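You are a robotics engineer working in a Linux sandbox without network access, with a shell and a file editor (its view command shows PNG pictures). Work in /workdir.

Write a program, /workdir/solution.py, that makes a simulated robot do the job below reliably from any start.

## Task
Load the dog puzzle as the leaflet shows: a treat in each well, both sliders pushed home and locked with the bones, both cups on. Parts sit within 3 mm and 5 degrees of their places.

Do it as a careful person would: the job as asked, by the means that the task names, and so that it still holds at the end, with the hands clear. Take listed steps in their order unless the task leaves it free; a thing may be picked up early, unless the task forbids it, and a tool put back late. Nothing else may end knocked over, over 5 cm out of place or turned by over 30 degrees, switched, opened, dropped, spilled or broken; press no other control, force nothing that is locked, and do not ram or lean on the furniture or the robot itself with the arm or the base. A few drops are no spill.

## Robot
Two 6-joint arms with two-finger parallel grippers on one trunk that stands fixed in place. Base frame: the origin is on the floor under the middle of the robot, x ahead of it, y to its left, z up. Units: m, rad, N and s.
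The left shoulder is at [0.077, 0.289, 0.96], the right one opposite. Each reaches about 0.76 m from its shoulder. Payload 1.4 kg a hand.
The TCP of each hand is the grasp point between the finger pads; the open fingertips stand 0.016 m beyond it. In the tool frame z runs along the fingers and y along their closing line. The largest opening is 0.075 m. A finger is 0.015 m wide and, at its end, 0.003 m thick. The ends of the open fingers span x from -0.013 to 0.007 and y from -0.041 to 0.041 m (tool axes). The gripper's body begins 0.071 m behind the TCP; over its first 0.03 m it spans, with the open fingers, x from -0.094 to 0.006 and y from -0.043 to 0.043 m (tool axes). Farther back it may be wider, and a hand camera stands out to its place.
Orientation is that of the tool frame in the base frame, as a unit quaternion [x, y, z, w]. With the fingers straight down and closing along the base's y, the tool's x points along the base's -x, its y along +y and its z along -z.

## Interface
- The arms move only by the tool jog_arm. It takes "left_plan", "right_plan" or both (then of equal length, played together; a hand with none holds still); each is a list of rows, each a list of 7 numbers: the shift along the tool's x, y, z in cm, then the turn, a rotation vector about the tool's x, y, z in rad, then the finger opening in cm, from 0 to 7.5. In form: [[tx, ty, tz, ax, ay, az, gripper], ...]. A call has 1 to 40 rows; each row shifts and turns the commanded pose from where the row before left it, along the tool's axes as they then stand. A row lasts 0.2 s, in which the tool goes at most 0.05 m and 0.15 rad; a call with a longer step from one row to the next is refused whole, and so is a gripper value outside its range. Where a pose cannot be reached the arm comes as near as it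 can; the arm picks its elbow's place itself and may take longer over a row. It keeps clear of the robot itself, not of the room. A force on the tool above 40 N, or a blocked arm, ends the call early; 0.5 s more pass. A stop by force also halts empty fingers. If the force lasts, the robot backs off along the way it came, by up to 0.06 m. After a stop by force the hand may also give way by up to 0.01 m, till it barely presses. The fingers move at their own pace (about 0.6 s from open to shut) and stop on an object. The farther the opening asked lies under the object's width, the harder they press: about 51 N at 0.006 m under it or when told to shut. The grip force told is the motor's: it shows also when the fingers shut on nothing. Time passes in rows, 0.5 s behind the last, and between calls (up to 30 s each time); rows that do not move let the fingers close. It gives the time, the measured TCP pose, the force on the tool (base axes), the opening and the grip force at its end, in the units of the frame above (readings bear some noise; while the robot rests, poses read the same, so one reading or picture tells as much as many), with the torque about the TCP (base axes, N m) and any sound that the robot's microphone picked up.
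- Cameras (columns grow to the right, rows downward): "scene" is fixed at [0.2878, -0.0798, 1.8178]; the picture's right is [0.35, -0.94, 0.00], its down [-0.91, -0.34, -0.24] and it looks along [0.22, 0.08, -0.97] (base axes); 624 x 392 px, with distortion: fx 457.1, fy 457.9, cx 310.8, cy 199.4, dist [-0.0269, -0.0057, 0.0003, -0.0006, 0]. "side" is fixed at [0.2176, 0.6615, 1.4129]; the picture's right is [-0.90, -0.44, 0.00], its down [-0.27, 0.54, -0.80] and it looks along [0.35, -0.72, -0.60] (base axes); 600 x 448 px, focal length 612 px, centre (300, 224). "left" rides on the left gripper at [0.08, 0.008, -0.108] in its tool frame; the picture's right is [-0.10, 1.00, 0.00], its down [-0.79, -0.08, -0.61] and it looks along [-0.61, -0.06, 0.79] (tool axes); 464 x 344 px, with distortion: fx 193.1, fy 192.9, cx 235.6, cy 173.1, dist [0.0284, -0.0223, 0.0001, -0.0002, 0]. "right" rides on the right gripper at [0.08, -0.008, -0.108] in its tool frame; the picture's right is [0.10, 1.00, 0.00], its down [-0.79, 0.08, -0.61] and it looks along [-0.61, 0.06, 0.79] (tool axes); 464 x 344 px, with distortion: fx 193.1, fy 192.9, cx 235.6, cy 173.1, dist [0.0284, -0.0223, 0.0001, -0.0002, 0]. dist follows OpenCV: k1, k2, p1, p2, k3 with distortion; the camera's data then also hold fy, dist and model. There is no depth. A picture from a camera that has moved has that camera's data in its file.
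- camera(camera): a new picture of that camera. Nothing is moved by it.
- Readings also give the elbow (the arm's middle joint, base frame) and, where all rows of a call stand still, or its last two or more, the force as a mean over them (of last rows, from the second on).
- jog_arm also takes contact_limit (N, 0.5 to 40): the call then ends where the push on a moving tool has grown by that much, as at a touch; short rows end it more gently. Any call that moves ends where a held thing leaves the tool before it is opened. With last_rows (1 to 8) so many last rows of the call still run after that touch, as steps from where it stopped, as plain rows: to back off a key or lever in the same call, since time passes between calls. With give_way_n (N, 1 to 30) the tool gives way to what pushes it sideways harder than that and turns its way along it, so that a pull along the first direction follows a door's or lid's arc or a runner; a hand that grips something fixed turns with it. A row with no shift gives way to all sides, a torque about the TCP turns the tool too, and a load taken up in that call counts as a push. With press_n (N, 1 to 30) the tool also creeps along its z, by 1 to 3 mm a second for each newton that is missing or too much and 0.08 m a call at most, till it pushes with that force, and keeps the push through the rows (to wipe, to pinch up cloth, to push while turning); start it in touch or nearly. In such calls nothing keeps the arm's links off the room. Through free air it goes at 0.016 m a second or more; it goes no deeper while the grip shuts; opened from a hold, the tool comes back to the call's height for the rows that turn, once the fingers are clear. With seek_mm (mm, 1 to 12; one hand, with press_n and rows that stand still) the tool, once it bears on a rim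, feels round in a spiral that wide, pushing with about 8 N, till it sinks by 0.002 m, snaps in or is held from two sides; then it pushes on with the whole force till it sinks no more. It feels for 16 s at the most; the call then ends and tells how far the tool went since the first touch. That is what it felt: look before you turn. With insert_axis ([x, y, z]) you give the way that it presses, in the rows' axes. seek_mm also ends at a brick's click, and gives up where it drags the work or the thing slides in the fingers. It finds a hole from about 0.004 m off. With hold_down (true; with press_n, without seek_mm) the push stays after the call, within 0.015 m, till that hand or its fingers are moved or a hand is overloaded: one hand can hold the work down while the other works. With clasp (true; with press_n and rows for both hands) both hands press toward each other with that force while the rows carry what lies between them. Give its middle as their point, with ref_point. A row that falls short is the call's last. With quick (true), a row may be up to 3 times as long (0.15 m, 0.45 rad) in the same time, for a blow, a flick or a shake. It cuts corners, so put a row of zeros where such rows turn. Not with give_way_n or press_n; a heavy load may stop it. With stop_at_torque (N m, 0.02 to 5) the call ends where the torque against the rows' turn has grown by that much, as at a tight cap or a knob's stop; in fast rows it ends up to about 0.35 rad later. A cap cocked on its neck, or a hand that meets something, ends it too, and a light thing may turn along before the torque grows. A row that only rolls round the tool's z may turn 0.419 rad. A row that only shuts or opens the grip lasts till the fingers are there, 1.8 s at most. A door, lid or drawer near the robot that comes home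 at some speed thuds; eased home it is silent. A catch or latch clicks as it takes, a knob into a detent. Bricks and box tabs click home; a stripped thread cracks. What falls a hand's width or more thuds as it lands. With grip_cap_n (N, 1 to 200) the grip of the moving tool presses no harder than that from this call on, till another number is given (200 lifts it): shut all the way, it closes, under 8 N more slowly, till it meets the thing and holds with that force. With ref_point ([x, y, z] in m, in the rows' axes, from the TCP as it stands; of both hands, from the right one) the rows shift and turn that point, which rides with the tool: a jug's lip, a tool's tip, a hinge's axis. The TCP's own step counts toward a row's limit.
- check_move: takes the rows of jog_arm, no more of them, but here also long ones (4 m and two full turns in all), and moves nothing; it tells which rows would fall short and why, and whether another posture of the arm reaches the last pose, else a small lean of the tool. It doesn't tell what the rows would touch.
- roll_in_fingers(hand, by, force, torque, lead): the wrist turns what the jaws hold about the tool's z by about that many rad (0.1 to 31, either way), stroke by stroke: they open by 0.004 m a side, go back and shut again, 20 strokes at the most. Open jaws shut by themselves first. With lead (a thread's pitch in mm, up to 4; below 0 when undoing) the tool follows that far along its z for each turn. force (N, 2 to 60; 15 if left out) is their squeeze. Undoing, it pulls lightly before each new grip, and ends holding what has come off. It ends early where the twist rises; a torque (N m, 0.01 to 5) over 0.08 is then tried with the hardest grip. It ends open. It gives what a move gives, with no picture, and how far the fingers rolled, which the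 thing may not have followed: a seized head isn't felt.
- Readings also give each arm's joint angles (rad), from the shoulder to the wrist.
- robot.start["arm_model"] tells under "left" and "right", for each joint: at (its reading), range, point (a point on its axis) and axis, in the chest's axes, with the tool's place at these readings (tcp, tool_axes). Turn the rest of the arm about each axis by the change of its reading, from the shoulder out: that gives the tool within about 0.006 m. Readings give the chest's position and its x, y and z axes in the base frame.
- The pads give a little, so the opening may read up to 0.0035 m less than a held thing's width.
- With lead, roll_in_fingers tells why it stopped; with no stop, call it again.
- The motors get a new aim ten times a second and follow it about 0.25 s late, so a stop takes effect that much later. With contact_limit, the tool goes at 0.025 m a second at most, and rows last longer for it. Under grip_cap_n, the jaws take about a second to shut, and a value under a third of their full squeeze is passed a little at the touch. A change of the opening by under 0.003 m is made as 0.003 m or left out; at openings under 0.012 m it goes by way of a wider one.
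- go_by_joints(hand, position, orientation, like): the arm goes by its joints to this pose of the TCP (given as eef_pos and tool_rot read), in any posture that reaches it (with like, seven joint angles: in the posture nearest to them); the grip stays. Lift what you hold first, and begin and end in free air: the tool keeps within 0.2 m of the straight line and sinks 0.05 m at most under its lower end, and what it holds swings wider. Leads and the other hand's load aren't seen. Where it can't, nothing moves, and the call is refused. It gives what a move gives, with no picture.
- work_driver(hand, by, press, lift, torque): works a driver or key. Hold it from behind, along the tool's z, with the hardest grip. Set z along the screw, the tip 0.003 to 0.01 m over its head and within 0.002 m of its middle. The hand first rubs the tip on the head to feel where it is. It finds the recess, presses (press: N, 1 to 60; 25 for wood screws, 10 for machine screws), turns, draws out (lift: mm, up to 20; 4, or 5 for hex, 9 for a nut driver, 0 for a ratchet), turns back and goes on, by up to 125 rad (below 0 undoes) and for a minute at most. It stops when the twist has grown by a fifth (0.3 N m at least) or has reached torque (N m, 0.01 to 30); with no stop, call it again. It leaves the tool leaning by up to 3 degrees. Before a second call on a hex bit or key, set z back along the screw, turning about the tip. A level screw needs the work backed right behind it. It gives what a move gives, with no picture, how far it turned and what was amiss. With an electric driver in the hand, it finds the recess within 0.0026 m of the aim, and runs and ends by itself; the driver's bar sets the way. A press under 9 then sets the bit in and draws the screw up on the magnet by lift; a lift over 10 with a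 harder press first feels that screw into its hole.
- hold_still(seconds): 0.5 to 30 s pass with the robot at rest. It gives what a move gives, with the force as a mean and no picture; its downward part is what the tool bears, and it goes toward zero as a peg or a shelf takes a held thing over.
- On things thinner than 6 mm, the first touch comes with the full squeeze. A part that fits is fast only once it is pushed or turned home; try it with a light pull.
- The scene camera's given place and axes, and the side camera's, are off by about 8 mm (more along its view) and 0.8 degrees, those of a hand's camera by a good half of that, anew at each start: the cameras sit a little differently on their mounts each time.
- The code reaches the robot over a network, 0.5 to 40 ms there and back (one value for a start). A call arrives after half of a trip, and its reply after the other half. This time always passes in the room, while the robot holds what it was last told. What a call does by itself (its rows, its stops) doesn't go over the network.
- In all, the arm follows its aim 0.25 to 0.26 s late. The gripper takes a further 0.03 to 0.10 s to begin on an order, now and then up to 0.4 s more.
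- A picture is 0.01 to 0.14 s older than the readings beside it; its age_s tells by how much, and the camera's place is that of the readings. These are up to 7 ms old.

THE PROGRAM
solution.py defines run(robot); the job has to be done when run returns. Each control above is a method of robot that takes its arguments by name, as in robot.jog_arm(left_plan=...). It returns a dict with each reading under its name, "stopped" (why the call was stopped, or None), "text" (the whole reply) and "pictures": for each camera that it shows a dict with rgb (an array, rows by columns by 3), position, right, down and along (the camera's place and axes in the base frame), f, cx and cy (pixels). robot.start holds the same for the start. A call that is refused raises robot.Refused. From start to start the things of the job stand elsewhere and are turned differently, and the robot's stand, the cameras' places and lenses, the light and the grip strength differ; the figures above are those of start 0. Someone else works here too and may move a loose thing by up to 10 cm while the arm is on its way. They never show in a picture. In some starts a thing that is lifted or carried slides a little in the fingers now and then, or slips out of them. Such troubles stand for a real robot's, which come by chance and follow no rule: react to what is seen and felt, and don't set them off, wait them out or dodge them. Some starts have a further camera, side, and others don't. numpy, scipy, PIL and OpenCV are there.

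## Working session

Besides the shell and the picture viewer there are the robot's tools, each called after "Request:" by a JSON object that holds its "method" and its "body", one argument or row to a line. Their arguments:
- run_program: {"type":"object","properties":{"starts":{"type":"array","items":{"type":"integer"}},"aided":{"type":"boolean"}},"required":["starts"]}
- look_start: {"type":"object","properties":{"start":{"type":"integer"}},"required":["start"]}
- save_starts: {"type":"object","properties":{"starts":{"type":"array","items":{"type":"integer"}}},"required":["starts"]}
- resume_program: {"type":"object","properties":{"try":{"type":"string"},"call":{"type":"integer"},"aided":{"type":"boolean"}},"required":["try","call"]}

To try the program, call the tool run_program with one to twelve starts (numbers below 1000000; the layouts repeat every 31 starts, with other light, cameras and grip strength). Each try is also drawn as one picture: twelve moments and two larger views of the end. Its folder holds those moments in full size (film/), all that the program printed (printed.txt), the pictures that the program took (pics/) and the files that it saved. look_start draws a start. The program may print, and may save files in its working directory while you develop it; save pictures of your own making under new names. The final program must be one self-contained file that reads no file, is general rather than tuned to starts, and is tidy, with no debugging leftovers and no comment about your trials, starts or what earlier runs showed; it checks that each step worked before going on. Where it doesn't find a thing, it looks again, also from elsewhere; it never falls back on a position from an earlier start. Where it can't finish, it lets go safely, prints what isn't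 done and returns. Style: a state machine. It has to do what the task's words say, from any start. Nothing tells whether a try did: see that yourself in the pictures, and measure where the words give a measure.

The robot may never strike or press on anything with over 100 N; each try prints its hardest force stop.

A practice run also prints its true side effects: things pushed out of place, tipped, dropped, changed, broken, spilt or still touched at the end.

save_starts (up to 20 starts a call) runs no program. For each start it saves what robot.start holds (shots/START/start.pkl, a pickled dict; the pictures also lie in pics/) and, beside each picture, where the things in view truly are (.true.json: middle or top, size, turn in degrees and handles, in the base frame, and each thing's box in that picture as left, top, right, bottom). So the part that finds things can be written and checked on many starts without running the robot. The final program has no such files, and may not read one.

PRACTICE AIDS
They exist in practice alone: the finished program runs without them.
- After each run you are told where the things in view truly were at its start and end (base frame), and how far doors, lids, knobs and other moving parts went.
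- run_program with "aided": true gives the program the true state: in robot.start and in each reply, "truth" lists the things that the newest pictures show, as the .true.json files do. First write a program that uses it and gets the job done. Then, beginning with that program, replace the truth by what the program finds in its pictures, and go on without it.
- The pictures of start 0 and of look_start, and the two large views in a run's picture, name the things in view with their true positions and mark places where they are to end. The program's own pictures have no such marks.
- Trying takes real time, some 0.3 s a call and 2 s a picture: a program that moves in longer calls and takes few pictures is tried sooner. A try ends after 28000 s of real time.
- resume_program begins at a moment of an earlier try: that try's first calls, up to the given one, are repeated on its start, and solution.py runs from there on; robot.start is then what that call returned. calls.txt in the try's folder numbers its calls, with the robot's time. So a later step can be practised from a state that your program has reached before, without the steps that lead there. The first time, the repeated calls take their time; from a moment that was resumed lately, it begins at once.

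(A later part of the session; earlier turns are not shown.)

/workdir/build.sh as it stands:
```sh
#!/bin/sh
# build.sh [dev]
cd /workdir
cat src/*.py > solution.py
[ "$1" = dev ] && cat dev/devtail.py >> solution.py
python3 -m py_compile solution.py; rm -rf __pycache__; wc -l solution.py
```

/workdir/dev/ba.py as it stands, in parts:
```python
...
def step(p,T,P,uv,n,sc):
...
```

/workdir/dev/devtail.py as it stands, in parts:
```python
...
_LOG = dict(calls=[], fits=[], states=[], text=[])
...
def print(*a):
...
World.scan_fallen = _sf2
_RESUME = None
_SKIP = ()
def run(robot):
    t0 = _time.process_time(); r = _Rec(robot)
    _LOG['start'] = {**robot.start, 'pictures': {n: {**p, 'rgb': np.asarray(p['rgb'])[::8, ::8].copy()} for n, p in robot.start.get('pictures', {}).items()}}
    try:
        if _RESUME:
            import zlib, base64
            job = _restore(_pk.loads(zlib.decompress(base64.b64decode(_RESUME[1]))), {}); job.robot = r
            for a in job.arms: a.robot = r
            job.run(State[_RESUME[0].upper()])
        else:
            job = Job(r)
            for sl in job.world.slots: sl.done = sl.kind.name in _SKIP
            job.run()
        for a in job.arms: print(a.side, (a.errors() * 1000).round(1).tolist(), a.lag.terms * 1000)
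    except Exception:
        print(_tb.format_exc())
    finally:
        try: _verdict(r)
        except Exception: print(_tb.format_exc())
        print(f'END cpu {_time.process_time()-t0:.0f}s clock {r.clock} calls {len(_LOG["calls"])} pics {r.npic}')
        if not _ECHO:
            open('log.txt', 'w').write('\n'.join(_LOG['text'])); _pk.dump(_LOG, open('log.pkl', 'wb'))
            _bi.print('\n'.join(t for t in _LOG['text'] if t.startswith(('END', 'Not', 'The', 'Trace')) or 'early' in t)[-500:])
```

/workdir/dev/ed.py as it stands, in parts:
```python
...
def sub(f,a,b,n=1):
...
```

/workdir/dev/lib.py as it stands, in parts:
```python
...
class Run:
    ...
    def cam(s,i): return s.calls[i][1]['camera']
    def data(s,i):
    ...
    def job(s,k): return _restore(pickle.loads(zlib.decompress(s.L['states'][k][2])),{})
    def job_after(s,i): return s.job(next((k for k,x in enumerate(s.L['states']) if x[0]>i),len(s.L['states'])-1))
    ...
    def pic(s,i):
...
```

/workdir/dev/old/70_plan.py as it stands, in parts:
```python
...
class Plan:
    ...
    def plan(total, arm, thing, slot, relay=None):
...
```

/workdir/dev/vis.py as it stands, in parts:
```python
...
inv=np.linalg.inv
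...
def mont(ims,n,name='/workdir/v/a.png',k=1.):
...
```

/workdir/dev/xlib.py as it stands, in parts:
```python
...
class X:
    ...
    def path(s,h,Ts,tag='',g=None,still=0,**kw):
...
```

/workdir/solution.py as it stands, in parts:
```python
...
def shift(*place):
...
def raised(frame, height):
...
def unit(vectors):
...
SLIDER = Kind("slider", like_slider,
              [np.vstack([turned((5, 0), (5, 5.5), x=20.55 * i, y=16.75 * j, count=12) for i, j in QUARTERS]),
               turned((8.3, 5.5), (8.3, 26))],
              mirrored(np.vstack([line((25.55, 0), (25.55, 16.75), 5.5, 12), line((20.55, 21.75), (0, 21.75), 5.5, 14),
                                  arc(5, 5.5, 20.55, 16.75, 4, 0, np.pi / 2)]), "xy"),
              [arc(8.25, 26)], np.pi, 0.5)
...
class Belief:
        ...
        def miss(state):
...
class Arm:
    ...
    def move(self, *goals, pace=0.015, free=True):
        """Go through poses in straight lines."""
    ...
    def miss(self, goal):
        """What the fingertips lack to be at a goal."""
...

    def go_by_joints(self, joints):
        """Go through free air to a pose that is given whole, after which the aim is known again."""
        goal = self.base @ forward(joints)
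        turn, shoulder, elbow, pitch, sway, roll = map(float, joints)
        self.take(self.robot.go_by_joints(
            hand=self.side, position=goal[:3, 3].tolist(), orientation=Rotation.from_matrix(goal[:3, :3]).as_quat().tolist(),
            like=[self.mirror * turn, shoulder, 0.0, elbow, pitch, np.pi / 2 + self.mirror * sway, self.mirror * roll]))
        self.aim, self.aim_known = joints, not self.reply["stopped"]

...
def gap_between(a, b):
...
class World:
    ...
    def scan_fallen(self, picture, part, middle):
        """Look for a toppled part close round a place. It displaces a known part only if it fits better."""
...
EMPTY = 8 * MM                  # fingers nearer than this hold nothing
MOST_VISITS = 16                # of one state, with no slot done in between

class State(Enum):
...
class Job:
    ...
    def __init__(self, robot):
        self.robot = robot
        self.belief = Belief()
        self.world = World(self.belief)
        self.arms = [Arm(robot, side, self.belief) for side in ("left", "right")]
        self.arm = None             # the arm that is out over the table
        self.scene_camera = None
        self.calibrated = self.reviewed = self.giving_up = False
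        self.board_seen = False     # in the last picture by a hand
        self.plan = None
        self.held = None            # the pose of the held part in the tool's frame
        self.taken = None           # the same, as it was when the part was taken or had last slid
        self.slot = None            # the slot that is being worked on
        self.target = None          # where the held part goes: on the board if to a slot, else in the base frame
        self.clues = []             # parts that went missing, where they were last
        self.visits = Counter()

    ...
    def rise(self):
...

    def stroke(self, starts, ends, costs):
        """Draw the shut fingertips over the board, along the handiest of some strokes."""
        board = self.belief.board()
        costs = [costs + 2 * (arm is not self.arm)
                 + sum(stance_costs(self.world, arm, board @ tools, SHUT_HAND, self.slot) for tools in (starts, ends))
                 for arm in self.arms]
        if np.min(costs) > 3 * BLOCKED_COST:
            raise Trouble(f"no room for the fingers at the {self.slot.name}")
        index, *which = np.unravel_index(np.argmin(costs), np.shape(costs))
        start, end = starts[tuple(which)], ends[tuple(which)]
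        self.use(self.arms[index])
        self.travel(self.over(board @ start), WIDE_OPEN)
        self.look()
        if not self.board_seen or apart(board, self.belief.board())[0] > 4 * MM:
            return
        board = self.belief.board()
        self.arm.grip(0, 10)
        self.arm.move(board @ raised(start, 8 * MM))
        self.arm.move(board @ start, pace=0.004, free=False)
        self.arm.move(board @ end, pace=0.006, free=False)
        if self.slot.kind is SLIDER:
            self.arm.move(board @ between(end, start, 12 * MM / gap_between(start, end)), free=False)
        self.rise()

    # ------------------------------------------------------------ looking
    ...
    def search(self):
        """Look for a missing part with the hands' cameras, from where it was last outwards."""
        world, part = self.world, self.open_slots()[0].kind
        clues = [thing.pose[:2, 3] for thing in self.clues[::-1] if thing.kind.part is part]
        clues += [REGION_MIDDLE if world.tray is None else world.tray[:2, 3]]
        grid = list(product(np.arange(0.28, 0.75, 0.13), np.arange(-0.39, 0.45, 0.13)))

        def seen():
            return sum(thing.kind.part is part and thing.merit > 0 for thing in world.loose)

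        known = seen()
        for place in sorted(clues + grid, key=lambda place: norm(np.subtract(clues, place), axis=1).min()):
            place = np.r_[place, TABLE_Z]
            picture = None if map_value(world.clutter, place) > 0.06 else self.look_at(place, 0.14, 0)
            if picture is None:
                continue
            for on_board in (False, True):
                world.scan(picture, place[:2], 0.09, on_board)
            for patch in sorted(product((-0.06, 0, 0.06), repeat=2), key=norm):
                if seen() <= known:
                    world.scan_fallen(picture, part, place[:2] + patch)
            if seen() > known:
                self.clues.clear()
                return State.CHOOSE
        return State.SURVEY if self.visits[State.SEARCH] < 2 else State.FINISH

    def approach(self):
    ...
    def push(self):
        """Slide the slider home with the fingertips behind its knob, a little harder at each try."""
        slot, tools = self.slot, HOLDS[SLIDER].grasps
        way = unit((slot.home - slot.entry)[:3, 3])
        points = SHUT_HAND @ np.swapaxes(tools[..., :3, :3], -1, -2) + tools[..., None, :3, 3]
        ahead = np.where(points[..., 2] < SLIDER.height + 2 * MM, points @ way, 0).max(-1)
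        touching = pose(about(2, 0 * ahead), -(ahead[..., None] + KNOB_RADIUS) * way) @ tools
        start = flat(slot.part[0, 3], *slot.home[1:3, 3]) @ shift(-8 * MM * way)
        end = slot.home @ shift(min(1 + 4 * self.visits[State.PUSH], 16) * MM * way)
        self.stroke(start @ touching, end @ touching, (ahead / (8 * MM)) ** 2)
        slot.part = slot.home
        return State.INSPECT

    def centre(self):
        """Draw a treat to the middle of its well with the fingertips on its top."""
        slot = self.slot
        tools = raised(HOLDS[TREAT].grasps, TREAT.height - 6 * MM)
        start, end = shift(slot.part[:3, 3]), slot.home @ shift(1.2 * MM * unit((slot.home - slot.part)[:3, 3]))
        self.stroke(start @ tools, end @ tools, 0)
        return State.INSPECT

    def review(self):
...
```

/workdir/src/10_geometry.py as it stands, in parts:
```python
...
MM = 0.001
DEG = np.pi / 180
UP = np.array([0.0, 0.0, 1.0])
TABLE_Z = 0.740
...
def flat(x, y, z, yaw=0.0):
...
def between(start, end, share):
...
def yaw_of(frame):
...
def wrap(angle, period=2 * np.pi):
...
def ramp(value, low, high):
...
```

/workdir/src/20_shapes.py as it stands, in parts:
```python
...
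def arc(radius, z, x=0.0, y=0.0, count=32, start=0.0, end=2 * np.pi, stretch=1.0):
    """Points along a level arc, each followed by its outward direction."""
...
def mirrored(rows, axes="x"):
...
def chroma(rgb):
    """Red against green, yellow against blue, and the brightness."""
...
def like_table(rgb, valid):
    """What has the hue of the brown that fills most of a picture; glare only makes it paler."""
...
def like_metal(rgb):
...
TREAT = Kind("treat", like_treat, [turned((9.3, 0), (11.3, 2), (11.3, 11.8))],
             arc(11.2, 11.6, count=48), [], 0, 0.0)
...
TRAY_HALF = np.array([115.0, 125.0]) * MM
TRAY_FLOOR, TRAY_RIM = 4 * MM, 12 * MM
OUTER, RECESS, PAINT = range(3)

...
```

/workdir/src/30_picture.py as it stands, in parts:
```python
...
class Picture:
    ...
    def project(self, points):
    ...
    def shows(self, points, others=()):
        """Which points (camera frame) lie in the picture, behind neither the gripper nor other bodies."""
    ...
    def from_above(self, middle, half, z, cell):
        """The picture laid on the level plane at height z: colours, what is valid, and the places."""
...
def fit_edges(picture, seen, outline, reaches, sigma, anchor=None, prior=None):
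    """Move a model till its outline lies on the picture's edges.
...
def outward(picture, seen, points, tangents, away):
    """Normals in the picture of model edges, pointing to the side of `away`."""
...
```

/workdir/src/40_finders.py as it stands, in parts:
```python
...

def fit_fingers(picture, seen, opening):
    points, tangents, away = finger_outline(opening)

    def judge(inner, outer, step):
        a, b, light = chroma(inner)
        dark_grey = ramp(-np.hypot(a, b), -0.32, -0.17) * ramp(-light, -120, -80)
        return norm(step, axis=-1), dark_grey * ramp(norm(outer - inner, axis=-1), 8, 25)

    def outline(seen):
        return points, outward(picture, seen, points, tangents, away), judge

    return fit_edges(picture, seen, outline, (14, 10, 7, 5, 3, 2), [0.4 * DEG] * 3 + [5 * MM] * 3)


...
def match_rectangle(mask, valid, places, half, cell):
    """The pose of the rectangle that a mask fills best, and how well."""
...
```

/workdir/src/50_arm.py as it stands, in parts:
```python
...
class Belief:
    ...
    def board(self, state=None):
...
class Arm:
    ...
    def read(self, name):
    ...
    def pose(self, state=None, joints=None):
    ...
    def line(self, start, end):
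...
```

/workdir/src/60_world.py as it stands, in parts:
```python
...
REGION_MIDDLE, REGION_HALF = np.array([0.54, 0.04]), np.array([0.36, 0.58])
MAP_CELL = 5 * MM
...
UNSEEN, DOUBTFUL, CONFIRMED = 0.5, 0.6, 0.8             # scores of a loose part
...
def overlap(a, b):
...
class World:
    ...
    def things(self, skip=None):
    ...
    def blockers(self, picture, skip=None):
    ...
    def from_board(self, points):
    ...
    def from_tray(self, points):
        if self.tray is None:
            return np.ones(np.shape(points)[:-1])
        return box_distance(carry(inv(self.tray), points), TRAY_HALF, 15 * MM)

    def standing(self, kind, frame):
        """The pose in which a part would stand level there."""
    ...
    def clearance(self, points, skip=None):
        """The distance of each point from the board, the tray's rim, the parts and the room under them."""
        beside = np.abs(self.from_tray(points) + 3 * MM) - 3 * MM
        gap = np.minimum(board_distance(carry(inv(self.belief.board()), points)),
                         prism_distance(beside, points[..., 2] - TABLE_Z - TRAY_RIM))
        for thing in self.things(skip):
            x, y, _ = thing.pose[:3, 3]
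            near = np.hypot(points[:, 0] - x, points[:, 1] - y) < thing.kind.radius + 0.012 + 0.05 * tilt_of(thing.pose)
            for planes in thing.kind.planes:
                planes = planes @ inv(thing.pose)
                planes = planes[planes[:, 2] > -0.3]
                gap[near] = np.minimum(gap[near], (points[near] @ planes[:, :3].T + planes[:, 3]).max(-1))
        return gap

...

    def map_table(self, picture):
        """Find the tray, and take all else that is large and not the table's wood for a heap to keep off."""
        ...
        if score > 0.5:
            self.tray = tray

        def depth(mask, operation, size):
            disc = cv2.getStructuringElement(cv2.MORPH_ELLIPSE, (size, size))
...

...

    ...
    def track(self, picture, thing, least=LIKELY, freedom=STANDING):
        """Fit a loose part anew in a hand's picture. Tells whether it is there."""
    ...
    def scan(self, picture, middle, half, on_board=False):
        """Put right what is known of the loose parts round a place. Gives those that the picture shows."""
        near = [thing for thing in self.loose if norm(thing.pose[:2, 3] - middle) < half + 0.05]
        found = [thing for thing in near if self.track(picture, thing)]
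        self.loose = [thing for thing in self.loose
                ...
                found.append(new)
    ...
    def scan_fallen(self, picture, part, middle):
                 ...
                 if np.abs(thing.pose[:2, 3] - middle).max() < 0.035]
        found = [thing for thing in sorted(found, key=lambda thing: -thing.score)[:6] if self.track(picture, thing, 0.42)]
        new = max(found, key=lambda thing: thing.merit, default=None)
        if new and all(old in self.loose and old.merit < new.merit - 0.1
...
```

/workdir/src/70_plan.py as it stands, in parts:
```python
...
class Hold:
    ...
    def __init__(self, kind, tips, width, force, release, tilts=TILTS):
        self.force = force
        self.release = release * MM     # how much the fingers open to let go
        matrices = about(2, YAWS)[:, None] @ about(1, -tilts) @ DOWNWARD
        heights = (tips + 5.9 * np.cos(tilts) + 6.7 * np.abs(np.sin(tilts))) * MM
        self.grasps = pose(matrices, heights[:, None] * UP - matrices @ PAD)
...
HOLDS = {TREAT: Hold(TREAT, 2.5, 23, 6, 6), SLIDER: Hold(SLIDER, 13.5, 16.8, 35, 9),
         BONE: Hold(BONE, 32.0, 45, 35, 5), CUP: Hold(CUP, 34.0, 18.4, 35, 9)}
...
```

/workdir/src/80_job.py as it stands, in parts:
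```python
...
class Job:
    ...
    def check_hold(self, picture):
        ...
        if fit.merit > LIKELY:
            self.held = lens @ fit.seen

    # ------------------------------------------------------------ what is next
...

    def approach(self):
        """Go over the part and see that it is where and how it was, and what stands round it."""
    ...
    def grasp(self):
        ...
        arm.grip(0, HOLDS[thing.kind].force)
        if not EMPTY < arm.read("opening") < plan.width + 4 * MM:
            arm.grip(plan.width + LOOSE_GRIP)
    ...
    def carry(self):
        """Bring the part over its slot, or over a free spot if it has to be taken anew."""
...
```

View /workdir/v/a.png

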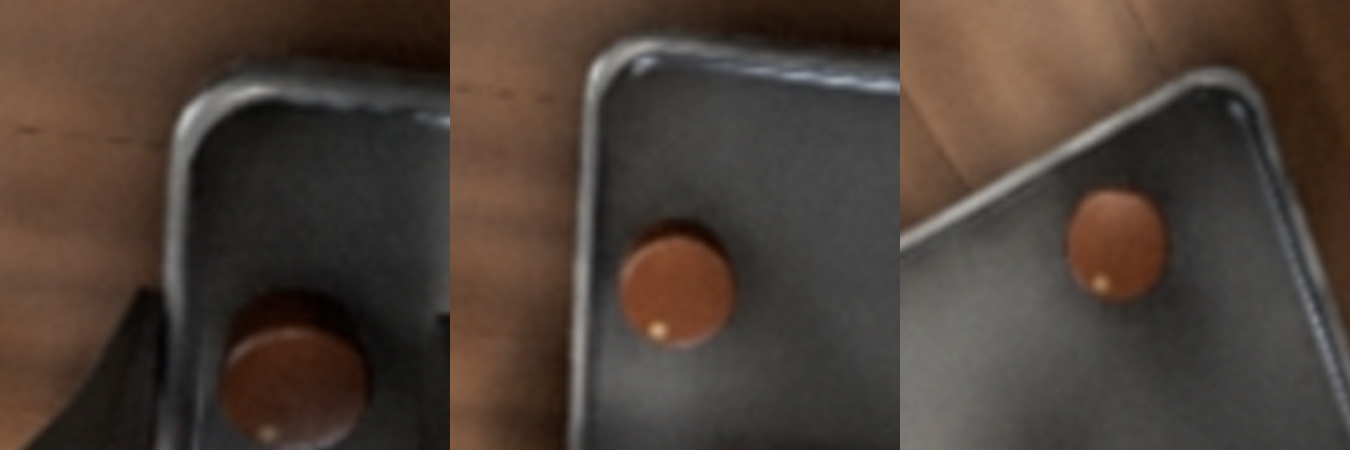

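```bash
cd /workdir && cp -r src bak/src_020 && cat dev/ed.py && cat > /tmp/e1.py <<'E'
from ed import *
sub('20','''TRAY_FLOOR, TRAY_RIM = 4 * MM, 12 * MM
''','''TRAY_FLOOR, TRAY_RIM, TRAY_WALL, TRAY_CORNER = 4 * MM, 12 * MM, 3.5 * MM, 13 * MM
TRAY_EDGES = mirrored(np.vstack([line((115, 0), (115, 112), 0, 28), line((102, 125), (0, 125), 0, 26),
                                 arc(13, 0, 102, 112, 3, 0, np.pi / 2)]), "xy")
''')
sub('40','''def fit_fingers(''','''def fit_tray(picture, seen, reaches, others=()):
    """Fit the tray's outline: the rim of the walls that face away, and the foot of the others."""
    def outline(seen):
        points, away = TRAY_EDGES[:, :3], TRAY_EDGES[:, 3:]
        points = points + TRAY_RIM * UP * (((inv(seen)[:3, 3] - points) * away).sum(1, keepdims=True) < 0)
        keep = picture.shows(carry(seen, points), others)

        def judge(inner, outer, step):
            duller = chroma(outer)[0] - chroma(inner)[0]
            return norm(step, axis=-1), ramp(duller, 0.02, 0.15)

        return points[keep], outward(picture, seen, points[keep], np.cross(away[keep], UP), away[keep]), judge

    return fit_edges(picture, seen, outline, reaches, [0.2 * DEG, 0.2 * DEG, 3 * DEG, 10 * MM, 10 * MM, 0.5 * MM])


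def fit_fingers(''')
E
PYTHONPATH=/workdir/dev python3 /tmp/e1.py && cd dev && cat > r4.py <<'E'
from lib import *
import json
def truth_tray(i):
    for f in glob.glob(f'/workdir/shots/{i%31}/pics/*.true.json'):
        X=json.load(open(f)); X=X if isinstance(X,list) else X.get('things',X)
        for t in X:
            if 'tray' in t['name']: return flat(*t['centre'][:2],.74)
if __name__=='__main__':
  ims=[]
  for d in sorted(glob.glob('/workdir/runs/0[12]*')):
    n=os.path.basename(d)
    if int(n[:3])<13 or n[:3] in('015','016','017'): continue
    try: R=Run(n)
    except Exception: continue
    i=[i for i in R.idx if R.cam(i)=='scene'][1]
    try: p=R.pic(i); j=R.job_after(i)
    except Exception as e: print(n,e); continue
    T=truth_tray(int(n.split('start')[1]))
    rgb, valid, places = p.from_above(REGION_MIDDLE, REGION_HALF, TABLE_Z + 5 * MM, MAP_CELL)
    wood = like_table(rgb, valid); metal = np.maximum(like_metal(rgb), 0.5 * ~wood) * (j.world.from_board(places) > 0)
    score, t0 = match_rectangle(metal, valid, places, TRAY_HALF, MAP_CELL); t0[2,3]=.74
    F=[fit_tray(p,inv(p.camera)@t0@flat(0,0,0,a),(8,6,4,3,2,2)) for a in (0,np.pi/2)]; f=max(F,key=lambda f:f.agree); t1=p.camera@f.seen
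    print(n,(t0-T)[:2,3]*1000,round(wrap(yaw_of(t0),np.pi)/DEG),'->',((t1-T)[:2,3]*1000).round(1),round(wrap(yaw_of(t1),np.pi)/DEG,1),[round(x.share,2) for x in F],round(f.merit,2))
E
python3 r4.py
```

```text
import os; os.chdir('/workdir')
def sub(f,a,b,n=1):
    f=next('src/'+x for x in os.listdir('src') if x.startswith(f)) if f.isdigit() else f
    s=open(f).read(); assert a in s,(f,a); open(f,'w').write(s.replace(a,b) if n==0 else s.replace(a,b,n))
013_start0 [-5.  0.] 0 -> [-4.3  1.1] -0.2 [0.95, 0.46] 0.8
013_start14 [-5. -5.] 0 -> [-3.7 -4.6] -0.6 [0.96, 0.49] 0.87
013_start15 [-5.  0.] 0 -> [-6.9 -0.9] 0.3 [1.0, 0.49] 0.88
013_start3 [5. 5.] 0 -> [3.7 7.1] 1.1 [0.91, 0.44] 0.76
013_start5 [-5.  0.] 0 -> [-3.  -1.7] -0.3 [0.97, 0.48] 0.88
013_start6 [  5. -10.] 0 -> [  6.8 -11.4] -1.1 [0.99, 0.47] 0.86
013_start7 [5. 0.] 0 -> [3.4 1.4] 0.0 [0.99, 0.48] 0.85
013_start9 [5. 0.] 0 -> [ 4.4 -1.3] -0.3 [0.91, 0.44] 0.75
014_start10 [-10.  -5.] 0 -> [-7.  -3.8] -0.7 [0.94, 0.46] 0.81
014_start11 [10. -5.] 0 -> [11.7 -4.1] -0.5 [0.96, 0.45] 0.85
014_start12 [-10.  -5.] 0 -> [-7.  -0.7] -0.2 [0.82, 0.44] 0.57
014_start13 [-5.  0.] 0 -> [-5.3 -2.6] -0.2 [1.0, 0.48] 0.92
014_start16 [0. 0.] 0 -> [ 0.6 -1.5] 0.2 [0.84, 0.4] 0.69
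014_start17 [-5. -0.] 0 -> [-5.8 -1.6] -0.3 [0.89, 0.48] 0.79
014_start18 [-5. -5.] 0 -> [-5.7 -4.8] 0.1 [0.93, 0.49] 0.78
014_start19 [ 0. -5.] 0 -> [-0.  -1.6] -0.3 [0.71, 0.5] 0.54
014_start20 [-20.   0.] 0 -> [-16.4   0.4] -0.8 [0.94, 0.48] 0.81
014_start21 [-5. -5.] 0 -> [-3.7 -4.9] -0.0 [0.98, 0.47] 0.88
014_start22 [  0. -10.] 0 -> [-1.3 -9.3] -1.0 [0.74, 0.45] 0.53
014_start8 [-10.  -5.] 0 -> [-9.7 -4.8] -0.5 [0.98, 0.48] 0.89
018_start23 [ 5. 10.] 0 -> [3.  9.1] 1.0 [0.92, 0.46] 0.79
018_start24 [5. 5.] 0 -> [3.8 4.2] 0.5 [0.97, 0.48] 0.83
018_start25 [10.  5.] 0 -> [11.5  3.8] 0.9 [0.95, 0.46] 0.84
019_start0 [-5.  0.] 0 -> [-5.   0.4] -0.3 [0.96, 0.48] 0.81
019_start14 [-5. -5.] 0 -> [-3.3 -4.8] -0.6 [0.96, 0.49] 0.86
019_start2 [-5. -0.] 0 -> [-2. -2.] -0.4 [0.97, 0.44] 0.87
019_start20 [-20.   0.] 0 -> [-18.4  -0.3] -1.0 [0.95, 0.47] 0.81
019_start22 [  0. -10.] 0 -> [-1.2 -9.5] -1.0 [0.79, 0.44] 0.58
019_start26 [-10.  -5.] 0 -> [-8.  -5.5] -0.1 [0.87, 0.3] 0.73
019_start28 [0. 5.] 0 -> [0.8 3. ] 0.1 [0.96, 0.45] 0.85
019_start29 [5. 5.] 0 -> [6.4 4. ] 0.3 [0.95, 0.49] 0.89
019_start30 [ 5. -5.] 0 -> [ 4.3 -4.7] -0.3 [0.97, 0.48] 0.88
020_start0 [-5.  0.] 0 -> [-4.9  0.4] -0.2 [0.95, 0.48] 0.8
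020_start20 [-15.   5.] 0 -> [-12.3   0.9] -0.3 [0.94, 0.47] 0.81
020_start26 [-10.  -5.] 0 -> [-8.5 -6.1] -0.2 [0.86, 0.52] 0.72
020_start43 [-5.  0.] 0 -> [-2.   1.3] -0.2 [0.87, 0.44] 0.77
020_start45 [0. 0.] 0 -> [ 2.5 -0.9] -0.3 [0.95, 0.44] 0.78
020_start48 [-5. -0.] 0 -> [-4.2  1. ] -0.1 [0.95, 0.46] 0.82
020_start49 [ 0. -0.] 0 -> [-1.7  1.6] 0.2 [0.89, 0.46] 0.69
020_start50 [ 0. -5.] 0 -> [-0.5 -7.2] -0.6 [0.92, 0.49] 0.75
020_start51 [-15.   5.] 0 -> [-11.6   4.7] 0.1 [0.96, 0.47] 0.87
020_start53 [0. 0.] 0 -> [0.9 0.1] -0.1 [0.75, 0.46] 0.54
020_start57 [-10.  -5.] 0 -> [-8.4 -4.2] -0.3 [0.9, 0.46] 0.73
020_start62 [-5. -5.] 0 -> [-5.5 -4.4] -0.6 [0.97, 0.49] 0.83
```

```bash
cd /workdir/dev && cat > r5.py <<'E'
from r4 import *
out=[];ims=[]
for d in sorted(glob.glob('/workdir/runs/0[12]*')):
    n=os.path.basename(d)
    if int(n[:3])<19: continue
    R=Run(n); T=truth_tray(int(n.split('start')[1])); S=R.L['states']; s=''
    for k,(c,name,_) in enumerate(S[:-1]):
        if name!='approach' or S[k+1][1]!='grasp': continue
        if n in('020_start20','020_start51') and k>(40 if n[-2:]=='20' else 56): break
        I=[i for i in R.idx if c<=i<S[k+1][0]]; i=I[-1]; j=R.job(k+1); w=j.world; th=j.plan.thing
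        if w.from_tray(th.pose[:3,3])>0.04: continue
        p=R.pic(i); p.board=j.belief.board(); t0=w.tray.copy(); t0[2,3]=.74
        f=fit_tray(p,inv(p.camera)@t0,(12,9,6,4,3,2),w.blockers(p)); t1=p.camera@f.seen
        C=[t for t in R.calls[i][2].get('truth',[]) if th.kind.name in t['name']]
        if not C: continue
        tt=min(C,key=lambda t:norm(np.subtract(t['centre'][:2],th.pose[:2,3])))
        rel=carry(inv(T),tt['centre'])[:2]
        e0,e1=((carry(inv(t),th.pose[:3,3])[:2]-rel)*1000 for t in (t0,t1))
        out.append([*e0,*e1,f.agree,f.share,f.merit])
        if norm(e1)>3.5 or f.share<0.5:
            print(n,i,th.kind.name,e0,e1,f.agree,round(f.share,2),round(f.merit,2))
            im=p.data['rgb'].copy()
            for u in p.project(carry(f.seen,TRAY_EDGES[:,:3]+TRAY_RIM*UP)): cv2.circle(im,tuple(np.clip(u*16,-1e5,1e5).astype(int)),12,(255,0,255),-1,cv2.LINE_AA,4)
            cv2.putText(im,f'{n} {i}',(3,14),0,.5,(255,255,255)); ims.append(im)
out=np.array(out); print(len(out),np.sqrt((out[:,:4]**2).mean(0)),out[:,:4].mean(0),np.percentile(out[:,4:],[0,5,50],axis=0))
if ims: mont(ims[:9],3)
E
python3 r5.py | tail -30
```

```text
019_start22 406 bone [-3.72  2.88] [-1.85 -3.03] 51 1.0 0.9
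019_start26 93 treat [-0.32  2.37] [-4.94  0.32] 132 0.96 0.91
019_start28 84 treat [-0.26  0.04] [-3.64  0.37] 150 0.93 0.88
019_start28 117 treat [-1.72  0.02] [-3.93 -3.28] 87 0.89 0.82
019_start29 259 bone [ 0.03 -0.14] [-3.63 -1.1 ] 134 0.78 0.71
019_start30 77 treat [-1.68  1.71] [-6.73 -0.21] 71 0.97 0.88
019_start30 114 treat [-2.    2.86] [-4.26 -0.18] 100 0.94 0.87
019_start30 327 cup [-0.91  2.99] [3.96 0.09] 103 1.0 0.93
020_start0 316 slider [-1.41 -1.11] [ 3.6  -0.17] 112 0.92 0.8
020_start0 424 bone [-1.4  -0.99] [3.63 0.17] 115 0.88 0.81
020_start20 38 treat [ 3.12 -3.16] [-4.21  0.63] 145 0.76 0.62
020_start26 130 treat [-0.65  1.89] [-4.84  0.3 ] 127 0.89 0.83
020_start26 302 bone [-0.92  0.91] [ 0.25 -3.63] 123 0.98 0.89
020_start43 119 treat [0.33 1.75] [-5.7  -0.17] 119 0.84 0.79
020_start45 154 treat [3.05 2.43] [-5.11 -4.26] 89 0.94 0.87
020_start45 201 slider [-0.54  0.13] [ 3.69 -0.2 ] 98 0.96 0.84
020_start45 495 cup [ 0.19 -0.12] [3.66 0.11] 129 0.96 0.89
020_start48 80 treat [-0.55  1.21] [-3.79 -0.16] 127 0.94 0.9
020_start49 36 treat [-3.63 -0.34] [-3.95  0.14] 119 0.93 0.87
020_start49 313 cup [-2.76  3.07] [ 3.95 -0.38] 102 0.93 0.84
020_start50 38 treat [-2.26 -0.8 ] [-3.19  2.04] 140 0.81 0.75
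020_start51 38 treat [ 0.63 -0.54] [-4.3   1.24] 140 0.8 0.69
020_start53 36 treat [1.71 4.  ] [-3.22  1.42] 129 0.76 0.67
020_start53 231 slider [-1.2   2.19] [ 3.96 -0.71] 78 0.82 0.73
020_start57 290 bone [0.98 0.3 ] [0.11 3.63] 97 0.73 0.55
020_start57 382 cup [0.29 2.78] [4.48 0.19] 79 0.99 0.86
020_start62 120 treat [-0.18  2.17] [-3.89  0.15] 155 0.95 0.87
170 [1.9  2.48 2.54 0.95] [-0.3   0.67 -0.6  -0.06] [[ 47.     0.58   0.49]
 [ 70.45   0.7    0.55]
 [114.     0.87   0.77]]
```

```bash
cd /workdir/dev && cat > r6.py <<'E'
from r4 import *
import lib
D=[]
for d in sorted(glob.glob('/workdir/runs/020*')):
    n=os.path.basename(d)
    R=Run(n); T=truth_tray(int(n.split('start')[1])); S=R.L['states']; s=''
    for k,(c,name,_) in enumerate(S[:-1]):
        if name!='approach' or S[k+1][1]!='grasp': continue
        if n in('020_start20','020_start51') and k>(40 if n[-2:]=='20' else 56): break
        I=[i for i in R.idx if c<=i<S[k+1][0]]; i=I[-1]; j=R.job(k+1); w=j.world; th=j.plan.thing
        if w.from_tray(th.pose[:3,3])>0.04: continue
        p=R.pic(i); p.board=j.belief.board(); t0=w.tray.copy(); t0[2,3]=.74
        C=[t for t in R.calls[i][2].get('truth',[]) if th.kind.name in t['name']]
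        if not C: continue
        tt=min(C,key=lambda t:norm(np.subtract(t['centre'][:2],th.pose[:2,3])))
        D.append((p,t0,w.blockers(p),th.pose[:3,3],carry(inv(T),tt['centre'])[:2]))
for hx,hy,rc,rim in [(115,125,13,12),(111,125,13,12),(110,125,13,12),(111,124,13,12),(111,125,13,9),(113,125,13,8),(111,125,10,12),(111,125,16,12)]:
    lib.TRAY_EDGES = mirrored(np.vstack([line((hx, 0), (hx, hy-rc), 0, 28), line((hx-rc, hy), (0, hy), 0, 26), arc(rc, 0, hx-rc, hy-rc, 3, 0, np.pi / 2)]), "xy"); lib.TRAY_RIM=rim*MM
    out=[]
    for p,t0,b,x,rel in D:
        f=fit_tray(p,inv(p.camera)@t0,(12,9,6,4,3,2),b); e=(carry(inv(p.camera@f.seen),x)[:2]-rel)*1000; out.append([*e,*(e*np.sign(rel)),f.share])
    out=np.array(out); print(hx,hy,rc,rim,np.sqrt((out[:,:2]**2).mean(0)),out[:,2:].mean(0),np.abs(out[:,:2]).max(0))
E
python3 r6.py
```

```text
115 125 13 12 [2.52 0.98] [1.55 0.2  0.85] [5.7  4.26]
111 125 13 12 [2.14 1.33] [-1.18  0.26  0.86] [5.64 7.98]
110 125 13 12 [2.95 1.11] [-1.46  0.29  0.83] [6.66 5.27]
111 124 13 12 [2.19 1.27] [-1.21 -0.32  0.86] [5.57 7.02]
111 125 13 9 [3.64 1.52] [-1.14 -0.15  0.83] [7.98 5.38]
113 125 13 8 [2.49 1.84] [-0.26 -0.25  0.85] [6.42 6.51]
111 125 10 12 [2.11 1.28] [-1.06  0.26  0.85] [5.65 7.86]
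111 125 16 12 [2.2  1.33] [-1.16  0.26  0.85] [5.64 7.91]
```

```bash
cd /workdir/dev && cat > /tmp/e.py <<'E'
s=open('r6.py').read(); s=s[:s.index('for hx,hy')]+'''
def fit_tray(picture, seen, reaches, others,foot,lo,hi):
    def outline(seen):
        points, away = lib.TRAY_EDGES[:, :3], lib.TRAY_EDGES[:, 3:]
        points = points + UP * np.where(((inv(seen)[:3, 3] - points) * away).sum(1, keepdims=True) < 0,lib.TRAY_RIM,foot*MM)
        keep = picture.shows(carry(seen, points), others)
        def judge(inner, outer, step):
            duller = chroma(outer)[0] - chroma(inner)[0]
            return (norm(step, axis=-1), ramp(duller, lo, hi)) if lo>=0 else (100*(chroma(inner+step+(outer-inner-step)/2)[0]-chroma(inner+(outer-inner-step)/2)[0])*2, ramp(duller,0.02,0.15))
        return points[keep], outward(picture, seen, points[keep], np.cross(away[keep], UP), away[keep]), judge
    return fit_edges(picture, seen, outline, reaches, [0.2 * DEG, 0.2 * DEG, 3 * DEG, 10 * MM, 10 * MM, 0.5 * MM])
for hx,hy,rc,rim,foot,lo,hi in [(115,125,13,12,11,.02,.15),(113,124,13,12,11,.02,.15),(113,124,13,12,6,.02,.15),(112,124,13,12,6,.02,.15),(115,125,13,12,0,-1,.15),(115,125,13,12,11,-1,.15),(114,124,13,12,6,-1,.15),(113,124,13,12,0,-1,.15)]:
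    lib.TRAY_EDGES = mirrored(np.vstack([line((hx, 0), (hx, hy-rc), 0, 28), line((hx-rc, hy), (0, hy), 0, 26), arc(rc, 0, hx-rc, hy-rc, 3, 0, np.pi / 2)]), "xy"); lib.TRAY_RIM=rim*MM
    out=[]
    for p,t0,b,x,rel in D:
        f=fit_tray(p,inv(p.camera)@t0,(12,9,6,4,3,2),b,foot,lo,hi); e=(carry(inv(p.camera@f.seen),x)[:2]-rel)*1000; out.append([*e,*(e*np.sign(rel)),f.share,rel[0]])
    out=np.array(out); print(hx,hy,rc,rim,foot,lo,np.sqrt((out[:,:2]**2).mean(0)),out[:,2:5].mean(0),np.abs(out[:,:2]).max(0),out[out[:,5]<-.05,0].mean().round(1),out[out[:,5]>.05,0].mean().round(1))
'''
open('r7.py','w').write(s)
E
python3 /tmp/e.py; python3 r7.py
```

```text
115 125 13 12 11 0.02 [2.1  1.01] [-0.07 -0.03  0.87] [5.12 4.26] 0.8 2.0
113 124 13 12 11 0.02 [2.23 1.17] [-1.28 -0.64  0.88] [7.17 3.77] 2.2 0.3
113 124 13 12 6 0.02 [1.77 1.03] [-0.75 -0.53  0.88] [4.18 3.2 ] 1.1 0.3
112 124 13 12 6 0.02 [2.19 1.12] [-1.42 -0.51  0.89] [5.13 5.06] 1.9 -0.7
115 125 13 12 0 -1 [1.73 0.75] [1.16 0.12 0.92] [4.01 3.68] -2.1 0.4
115 125 13 12 11 -1 [1.27 0.75] [-0.45 -0.07  0.92] [3.67 2.96] 1.3 0.4
114 124 13 12 6 -1 [0.95 0.92] [-0.59 -0.49  0.92] [2.24 3.38] 1.0 -0.1
113 124 13 12 0 -1 [1.18 0.98] [-0.4  -0.29  0.9 ] [2.65 4.64] 0.1 -1.1
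```

```bash
cd /workdir/dev && python3 - <<'E'
s=open('r7.py').read()
s=s.replace("(norm(step, axis=-1), ramp(duller, lo, hi)) if lo>=0 else","(2*(step[...,0]-step[...,1:].mean(-1)), ramp(duller, lo, hi)) if lo>=0 else")
a=s.index('in [(115,125,13,12,11'); b=s.index(':\n',a)
s=s[:a]+'in [(115,125,13,12,7,.02,.15),(114.5,124.5,13,12,7,.02,.15),(115,125,13,12,7,-1,.15),(114.5,124.5,13,12,7,-1,.15),(114,124.5,13,12,6,.05,.2)]'+s[b:]
open('r7.py','w').write(s)
E
python3 r7.py
```

```text
115 125 13 12 7 0.02 [0.69 0.78] [-0.   -0.14  0.91] [2.69 3.89] 0.3 0.5
114.5 124.5 13 12 7 0.02 [0.89 0.81] [-0.42 -0.35  0.91] [3.44 4.44] 0.9 0.2
115 125 13 12 7 -1 [0.73 0.66] [ 0.13 -0.02  0.92] [2.62 3.09] 0.1 0.4
114.5 124.5 13 12 7 -1 [0.81 0.75] [-0.3  -0.27  0.92] [2.17 3.53] 0.7 0.1
114 124.5 13 12 6 0.05 [1.02 0.85] [-0.66 -0.33  0.9 ] [3.32 4.24] 1.1 -0.3
```

```bash
cd /workdir && cat > /tmp/e2.py <<'E'
from ed import *
sub('40','''    """Fit the tray's outline: the rim of the walls that face away, and the foot of the others."""
    def outline(seen):
        points, away = TRAY_EDGES[:, :3], TRAY_EDGES[:, 3:]
        points = points + TRAY_RIM * UP * (((inv(seen)[:3, 3] - points) * away).sum(1, keepdims=True) < 0)
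        keep = picture.shows(carry(seen, points), others)

        def judge(inner, outer, step):
            duller = chroma(outer)[0] - chroma(inner)[0]
            return norm(step, axis=-1), ramp(duller, 0.02, 0.15)

        return''','''    """Fit the outline of the grey tray on the brown table. A wall that faces the camera mirrors the table below."""
    def judge(inner, outer, step):
        return step @ (2, -1, -1), ramp(chroma(outer)[0] - chroma(inner)[0], 0.02, 0.15)

    def outline(seen):
        points, away = TRAY_EDGES[:, :3], TRAY_EDGES[:, 3:]
        facing = ((inv(seen)[:3, 3] - points) * away).sum(1, keepdims=True) > 0
        points = points + np.where(facing, 0.6, 1) * TRAY_RIM * UP
        keep = picture.shows(carry(seen, points), others)
        return''')
sub('60','''TRAY_HALF, 15 * MM)

    def standing''','''TRAY_HALF, TRAY_CORNER)

    def standing''')
sub('60','''beside = np.abs(self.from_tray(points) + 3 * MM) - 3 * MM''','''beside = np.abs(self.from_tray(points) + TRAY_WALL / 2) - TRAY_WALL / 2''')
sub('20','''4 * MM, 12 * MM, 3.5 * MM, 13 * MM''','''4 * MM, 12 * MM, 4 * MM, 13 * MM''')
sub('60','''    def map_table(self''','''    def track_tray(self, picture):
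        """Fit the tray anew, so that its walls are known from the same picture as the parts beside them."""
        if self.tray is not None:
            fit = fit_tray(picture, inv(picture.camera) @ self.tray, (12, 9, 6, 4, 3, 2), self.blockers(picture))
            if fit.agree > 35 and fit.share > 0.55:
                tray = picture.camera @ fit.seen
                self.tray = flat(*tray[:2, 3], TABLE_Z, yaw_of(tray))

    def map_table(self''')
sub('60','''            self.tray = tray

''','''            self.tray = flat(*tray[:2, 3], TABLE_Z, yaw_of(tray))
        self.track_tray(picture)

''')
sub('60','''        near = [thing for thing in self.loose if norm(thing.pose[:2, 3] - middle) < half + 0.05]
''','''        if self.from_tray(np.r_[middle, TABLE_Z]) < half:
            self.track_tray(picture)
        near = [thing for thing in self.loose if norm(thing.pose[:2, 3] - middle) < half + 0.05]
''')
sub('60','''        found = [thing for thing in sorted(found, key=lambda thing: -thing.score)[:6] if self.track(picture, thing, 0.42)]
''','''        others = [thing for thing in self.things() if thing.kind.part is not part and thing.score >= CONFIRMED]
        found = [thing for thing in sorted(found, key=lambda thing: -thing.score)[:6]
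                 if self.track(picture, thing, 0.42) and not any(overlap(thing, other) for other in others)]
''')
sub('70','''        self.release = release * MM     # how much the fingers open to let go
''','''        self.release = release * MM     # how much the fingers open to let go
        self.spare = 4 * MM * (tips * MM > TRAY_RIM)    # low fingers that stay wider have the tray's wall too
''')
sub('80','''plan.width + 4 * MM:''','''plan.width + HOLDS[thing.kind].spare:''')
sub('80','''            self.held = lens @ fit.seen
''','''            self.held = between(self.taken, lens @ fit.seen, 0.4 if kind.part is TREAT else 1)
''')
E
PYTHONPATH=/workdir/dev python3 /tmp/e2.py; sh dev/sum.sh 020_start50 | cut -c1-250 | head -20; sed -n 43,48p src/10_geometry.py; grep -n "def between" -A3 src/10_geometry.py; cat dev/h2.py
```

```text
|0SUR|1CAL BOARD MOVED 3|2SUR
3CHO 3.3 L treat [429.6 -57.6] t14 y-40 w 23 |4APP 2.6 L treat [428.7 -57.8] t14 y-40 w 23 |5GRA LIF CAR to L treat in channel well|8INS REL
10CHO|11INS m0.92 [0 0 0 0.4 -1.1 0 ] True
12CHO 4.2 R treat [428.3 -110] t21 y30 w 23 |13APP 3.8 R treat [428.6 -109.8] t21 y30 w 23 |14GRA LIF CAR to R treat in cup well|17INS REL
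19CHO|20INS m0.72 [0 0 0 -1.8 2.4 0 ] True|21CEN|22INS m0.78 [0 0 0 -2. 2.1 0 ] True|23CEN|24INS m0.80 [0 0 0 -1.8 1.7 0 ] True|25CEN|26INS m0.85 [0 0 0 -1.1 1.7 0 ] True|27CEN|28INS m0.78 [0 0 0 -0.8 1.5 0 ] True
29CHO 5.8 R treat [520.7 -141.1] t7 y-0 w 23 |30APP 5.2 R treat [522.5 -141.6] t7 y0 w 23 |31GRA LIF CAR to [340 0] SET REL
36CHO 2.5 L treat [339.5 0.9 740 ] t-0 y-50 w 23 |37APP 1.8 L treat [339.1 -1.9 740 ] t-0 y-50 w 23 |38GRA LIF CAR to L treat in cup well|41INS REL
43CHO|44INS m0.86 [0 0 0 -0.1 0.4 0 ] True
45CHO 9.2 R treat [552.8 -513.6 740 ] t21 y-30 w 23 |46APP|47SUR
48CHO|49SEA FALLEN 4 [499.2 -63.4] y-70 m0.54
50CHO 6.3 R fallen treat [499.2 -63.4] t30 y110 w 23 |51APP FALLEN 4 [512.4 -65. 743.3] y-2 m0.32 17.2 R fallen treat [492.7 -61.2] t12 y10 w 16 |52APP 17.1 R fallen treat [502.8 -66.5] t12 y-10 w 27 |53GRAgrasp: the fallen treat is not between the f
56CHO 13.5 R fallen treat [492.7 -61.2] t6 y100 w 27 |57APP 9.2 R fallen treat [498.3 -58.4] t42 y103 w 23 |58APP FALLEN 4 [485.3 -84.3] y6 m0.48 14.2 R fallen treat [514.4 -72.5] t18 y-5 w 23 |59APP 21.2 R fallen treat [501.3 -52.1] t30 y-20 w 16 |6
66CHO 26.4 R fallen treat [506.5 -68.2] t12 y76 w 27 |67APP FALLEN 4 [483.5 -61.2] y-6 m0.44|68SUR
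69CHO 27.2 R fallen treat [498.9 -71.5] t12 y-2 w 27 ASIDE|70APP FALLEN 4 [501.9 -51.7] y-97 m0.65 29.8 R fallen treat [502.5 -70.7] t0 y-83 w 27 ASIDE|71APP FALLEN 4 [501.6 -72.3] y147 m0.51|72SUR
73CHO 28.5 L fallen treat [483.5 -61.2] t30 y-6 w 23 |74APP 31.2 L fallen treat [494.5 -54.1] t30 y-19 w 27 |75GRAgrasp: the fallen treat is not between the fingers|76REC|77SUR
78CHO 36.4 R fallen treat [508.5 -49.3] t18 y83 w 27 ASIDE|79APP 31.2 R fallen treat [509.6 -60.2] t-6 y-81 w 27 ASIDE|80APP FALLEN 4 [502.1 -71.5] y146 m0.74|81SUR
82CHO 30.2 R fallen treat [499.5 -53.7] t42 y79 w 16 |83APP 21.7 R fallen treat [500.2 -57.5] t12 y74 w 16 |84FIN



def shift(*place):
    return pose(place=np.ravel(place))


66:def between(start, end, share):
67-    turn = rotvec(end[:3, :3] @ start[:3, :3].T)
68-    return pose(rot(share * turn) @ start[:3, :3], start[:3, 3] + share * (end - start)[:3, 3])
69-
from lib import *
np.set_printoptions(precision=1)
for d in sorted(glob.glob('/workdir/runs/01[4-9]_*')+glob.glob('/workdir/runs/02*')):
    if not os.path.exists(d+'/log.pkl'): continue
    R=Run(os.path.basename(d)); S=R.L['states']; N=[s[1] for s in S]; out=[]
    for k in range(len(S)-2):
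        if N[k]!='centre': continue
        j=R.job(k); j1=R.job(k+1); j2=R.job(k+2); sl=j.slot; s2=next(s for s in j2.world.slots if s.name==sl.name)
        if s2.part is None: continue
        w=unit((sl.home-sl.part)[:3,3]*(1,1,0)); h=j1.arm.side; B=j1.belief.board()
        I=[i for i in range(S[k][0],S[k+1][0]) if R.calls[i][0]=='jog_arm'][-3:]
        if len(I)<3: continue
        P=[carry(inv(B)@j1.arm.pose(joints=U(R.calls[i][2],h)),PAD) for i in I]
        out.append(f"{sl.name.split()[3][:2]} need {gap_between(sl.home,sl.part)/MM:.1f} hand {(P[1]-P[0])@w/MM:.1f} z{(P[0][2]-sl.home[2,3])/MM:.0f} got {(s2.part-sl.part)[:3,3]@w/MM:.1f} rad {abs((B[:3,:3]@w)@unit((j1.arm.pose()-j1.arm.base)[:3,3]*(1,1,0))):.1f}")
    if out: print(os.path.basename(d),' | '.join(out))
```

```bash
cd /workdir && cat > /tmp/e3.py <<'E'
from ed import *
sub('80','''        clues = [thing.pose[:2, 3] for thing in self.clues[::-1] if thing.kind.part is part]
        clues += [REGION_MIDDLE if world.tray is None else world.tray[:2, 3]]
''','''        lost = [thing.pose[:2, 3] for thing in self.clues[::-1] if thing.kind.part is part]
        clues = lost + [REGION_MIDDLE if world.tray is None else world.tray[:2, 3]]
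''')
sub('80','''            for patch in sorted(product((-0.06, 0, 0.06), repeat=2), key=norm):
                if seen() <= known:
                    world.scan_fallen(picture, part, place[:2] + patch)
            if seen() > known:
                self.clues.clear()
                return State.CHOOSE
        return State.SURVEY if self.visits[State.SEARCH] < 2 else State.FINISH
''','''            may_lie = self.searched or any(norm(place[:2] - clue) < 0.2 for clue in lost)
            for patch in sorted(product((-0.06, 0, 0.06), repeat=2), key=norm):
                if may_lie and seen() <= known:
                    world.scan_fallen(picture, part, place[:2] + patch)
            if seen() > known:
                self.clues, self.searched = [], False
                return State.CHOOSE
        first, self.searched = not self.searched, True
        return State.SURVEY if first else State.FINISH
''')
sub('80','''        self.board_seen = False ''','''        self.searched = False       # whether the last search found nothing
        self.board_seen = False ''')
sub('80','''    def stroke(self, starts, ends, costs):
        """Draw the shut fingertips over the board, along the handiest of some strokes."""''','''    def begin_stroke(self, starts, ends, costs):
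        """Set the shut fingertips at the start of the handiest of some strokes over the board.

        Gives that stroke's end, or None if the board was not where it should be.
        """''')
sub('80','''> 4 * MM:
            return
        board = self.belief.board()''','''> 4 * MM:
            return None
        board = self.belief.board()''')
sub('80','''        self.arm.move(board @ end, pace=0.006, free=False)
        if self.slot.kind is SLIDER:
            self.arm.move(board @ between(end, start, 12 * MM / gap_between(start, end)), free=False)
        self.rise()
''','''        return board @ end
''')
sub('80','''        self.stroke(start @ touching, end @ touching, (ahead / (8 * MM)) ** 2)
        slot.part = slot.home
        return State.INSPECT
''','''        goal = self.begin_stroke(start @ touching, end @ touching, (ahead / (8 * MM)) ** 2)
        if goal is not None:
            self.arm.move(goal, pace=0.006, free=False)
            self.arm.move(shift(-12 * MM * self.belief.board()[:3, :3] @ way) @ goal, free=False)
            self.rise()
            slot.part = slot.home
        return State.INSPECT
''')
sub('80','''        slot = self.slot
        tools = raised(HOLDS[TREAT].grasps, TREAT.height - 6 * MM)
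        start, end = shift(slot.part[:3, 3]), slot.home @ shift(1.2 * MM * unit((slot.home - slot.part)[:3, 3]))
        self.stroke(start @ tools, end @ tools, 0)
        return State.INSPECT
''','''        slot, tools = self.slot, raised(HOLDS[TREAT].grasps, TREAT.height - 6 * MM)
        goal = self.begin_stroke(shift(slot.part[:3, 3]) @ tools, slot.home @ tools, 0)
        if goal is not None:
            way = self.belief.board()[:3, :3] @ (slot.home - slot.part)[:3, 3] * (1, 1, 0)
            self.arm.drag(goal, way + TREAT_TRAILS * unit(way))
            self.rise()
        return State.INSPECT
''')
sub('80','''MOST_VISITS = 16 ''','''TREAT_TRAILS = 1.8 * MM         # behind the fingertips that draw it, as these are read
MOST_VISITS = 16 ''')
sub('50','''    def go_by_joints(self''','''    def drag(self, near, way):
        """Draw the fingertips a short level way while they press towards the height of a pose near by.

        Friction holds them back, so the aim goes ahead till they are there, and is then taken back.
        """
        goal = shift(way) @ self.pose()
        aim = rest = shift(self.miss(goal) * (1, 1, 0) - self.miss(near) * (1, 1, 0)) @ near
        for _ in range(6):
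            self.move(aim, pace=0.002, free=False)
            lack = self.miss(goal) * (1, 1, 0)
            if lack @ unit(way) < 0.6 * MM:
                break
            aim = shift(0.7 * lack) @ aim
        self.move(rest, free=False)

    def go_by_joints(self''')
sub('dev/devtail.py','''_RESUME = None''','''_OFF = 0
_slots = board_slots
_rp = release_pose
def release_pose(slot):
    if not _OFF or slot.kind is not TREAT: return _rp(slot)
    a = (len(slot.name) * 2.1 + _LOG['start']['left_eef_pos'][0] * 1000) % 6.283
    return shift(_OFF * MM * np.cos(a), _OFF * MM * np.sin(a), 0) @ _rp(slot)
_RESUME = None''')
E
PYTHONPATH=/workdir/dev python3 /tmp/e3.py; sed -i 's/^_SKIP = ()/_SKIP = ("slider","bone","cup")/; s/^_OFF = 0/_OFF = 3.2/' dev/devtail.py; ./build.sh dev;  sed -i 's/^_SKIP = .*/_SKIP = ()/; s/^_OFF = .*/_OFF = 0/' dev/devtail.py; grep -n "^_SKIP\|^_OFF" solution.py; grep -n "def review" -A8 solution.py
```

```text
2312 solution.py
2281:_OFF = 3.2
2289:_SKIP = ("slider","bone","cup")
2079:    def review(self):
2080-        """Have the parts that a passing hand could have moved inspected once more."""
2081-        self.reviewed = True
2082-        for slot in self.world.slots:
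2083-            slot.done = slot.kind in (TREAT, SLIDER)
2084-        return State.CHOOSE
2085-
2086-    def recover(self):
2087-        if self.arm is None:
```

```bash
cd /workdir && sed -i "s/^            job.run()/            job.reviewed = 'cup' in _SKIP; job.run()/" dev/devtail.py && sed -i 's/^_SKIP = ()/_SKIP = ("slider","bone","cup")/; s/^_OFF = 0/_OFF = 3.2/' dev/devtail.py; ./build.sh dev;  sed -i 's/^_SKIP = .*/_SKIP = ()/; s/^_OFF = .*/_OFF = 0/' dev/devtail.py
```

```text
2312 solution.py
```

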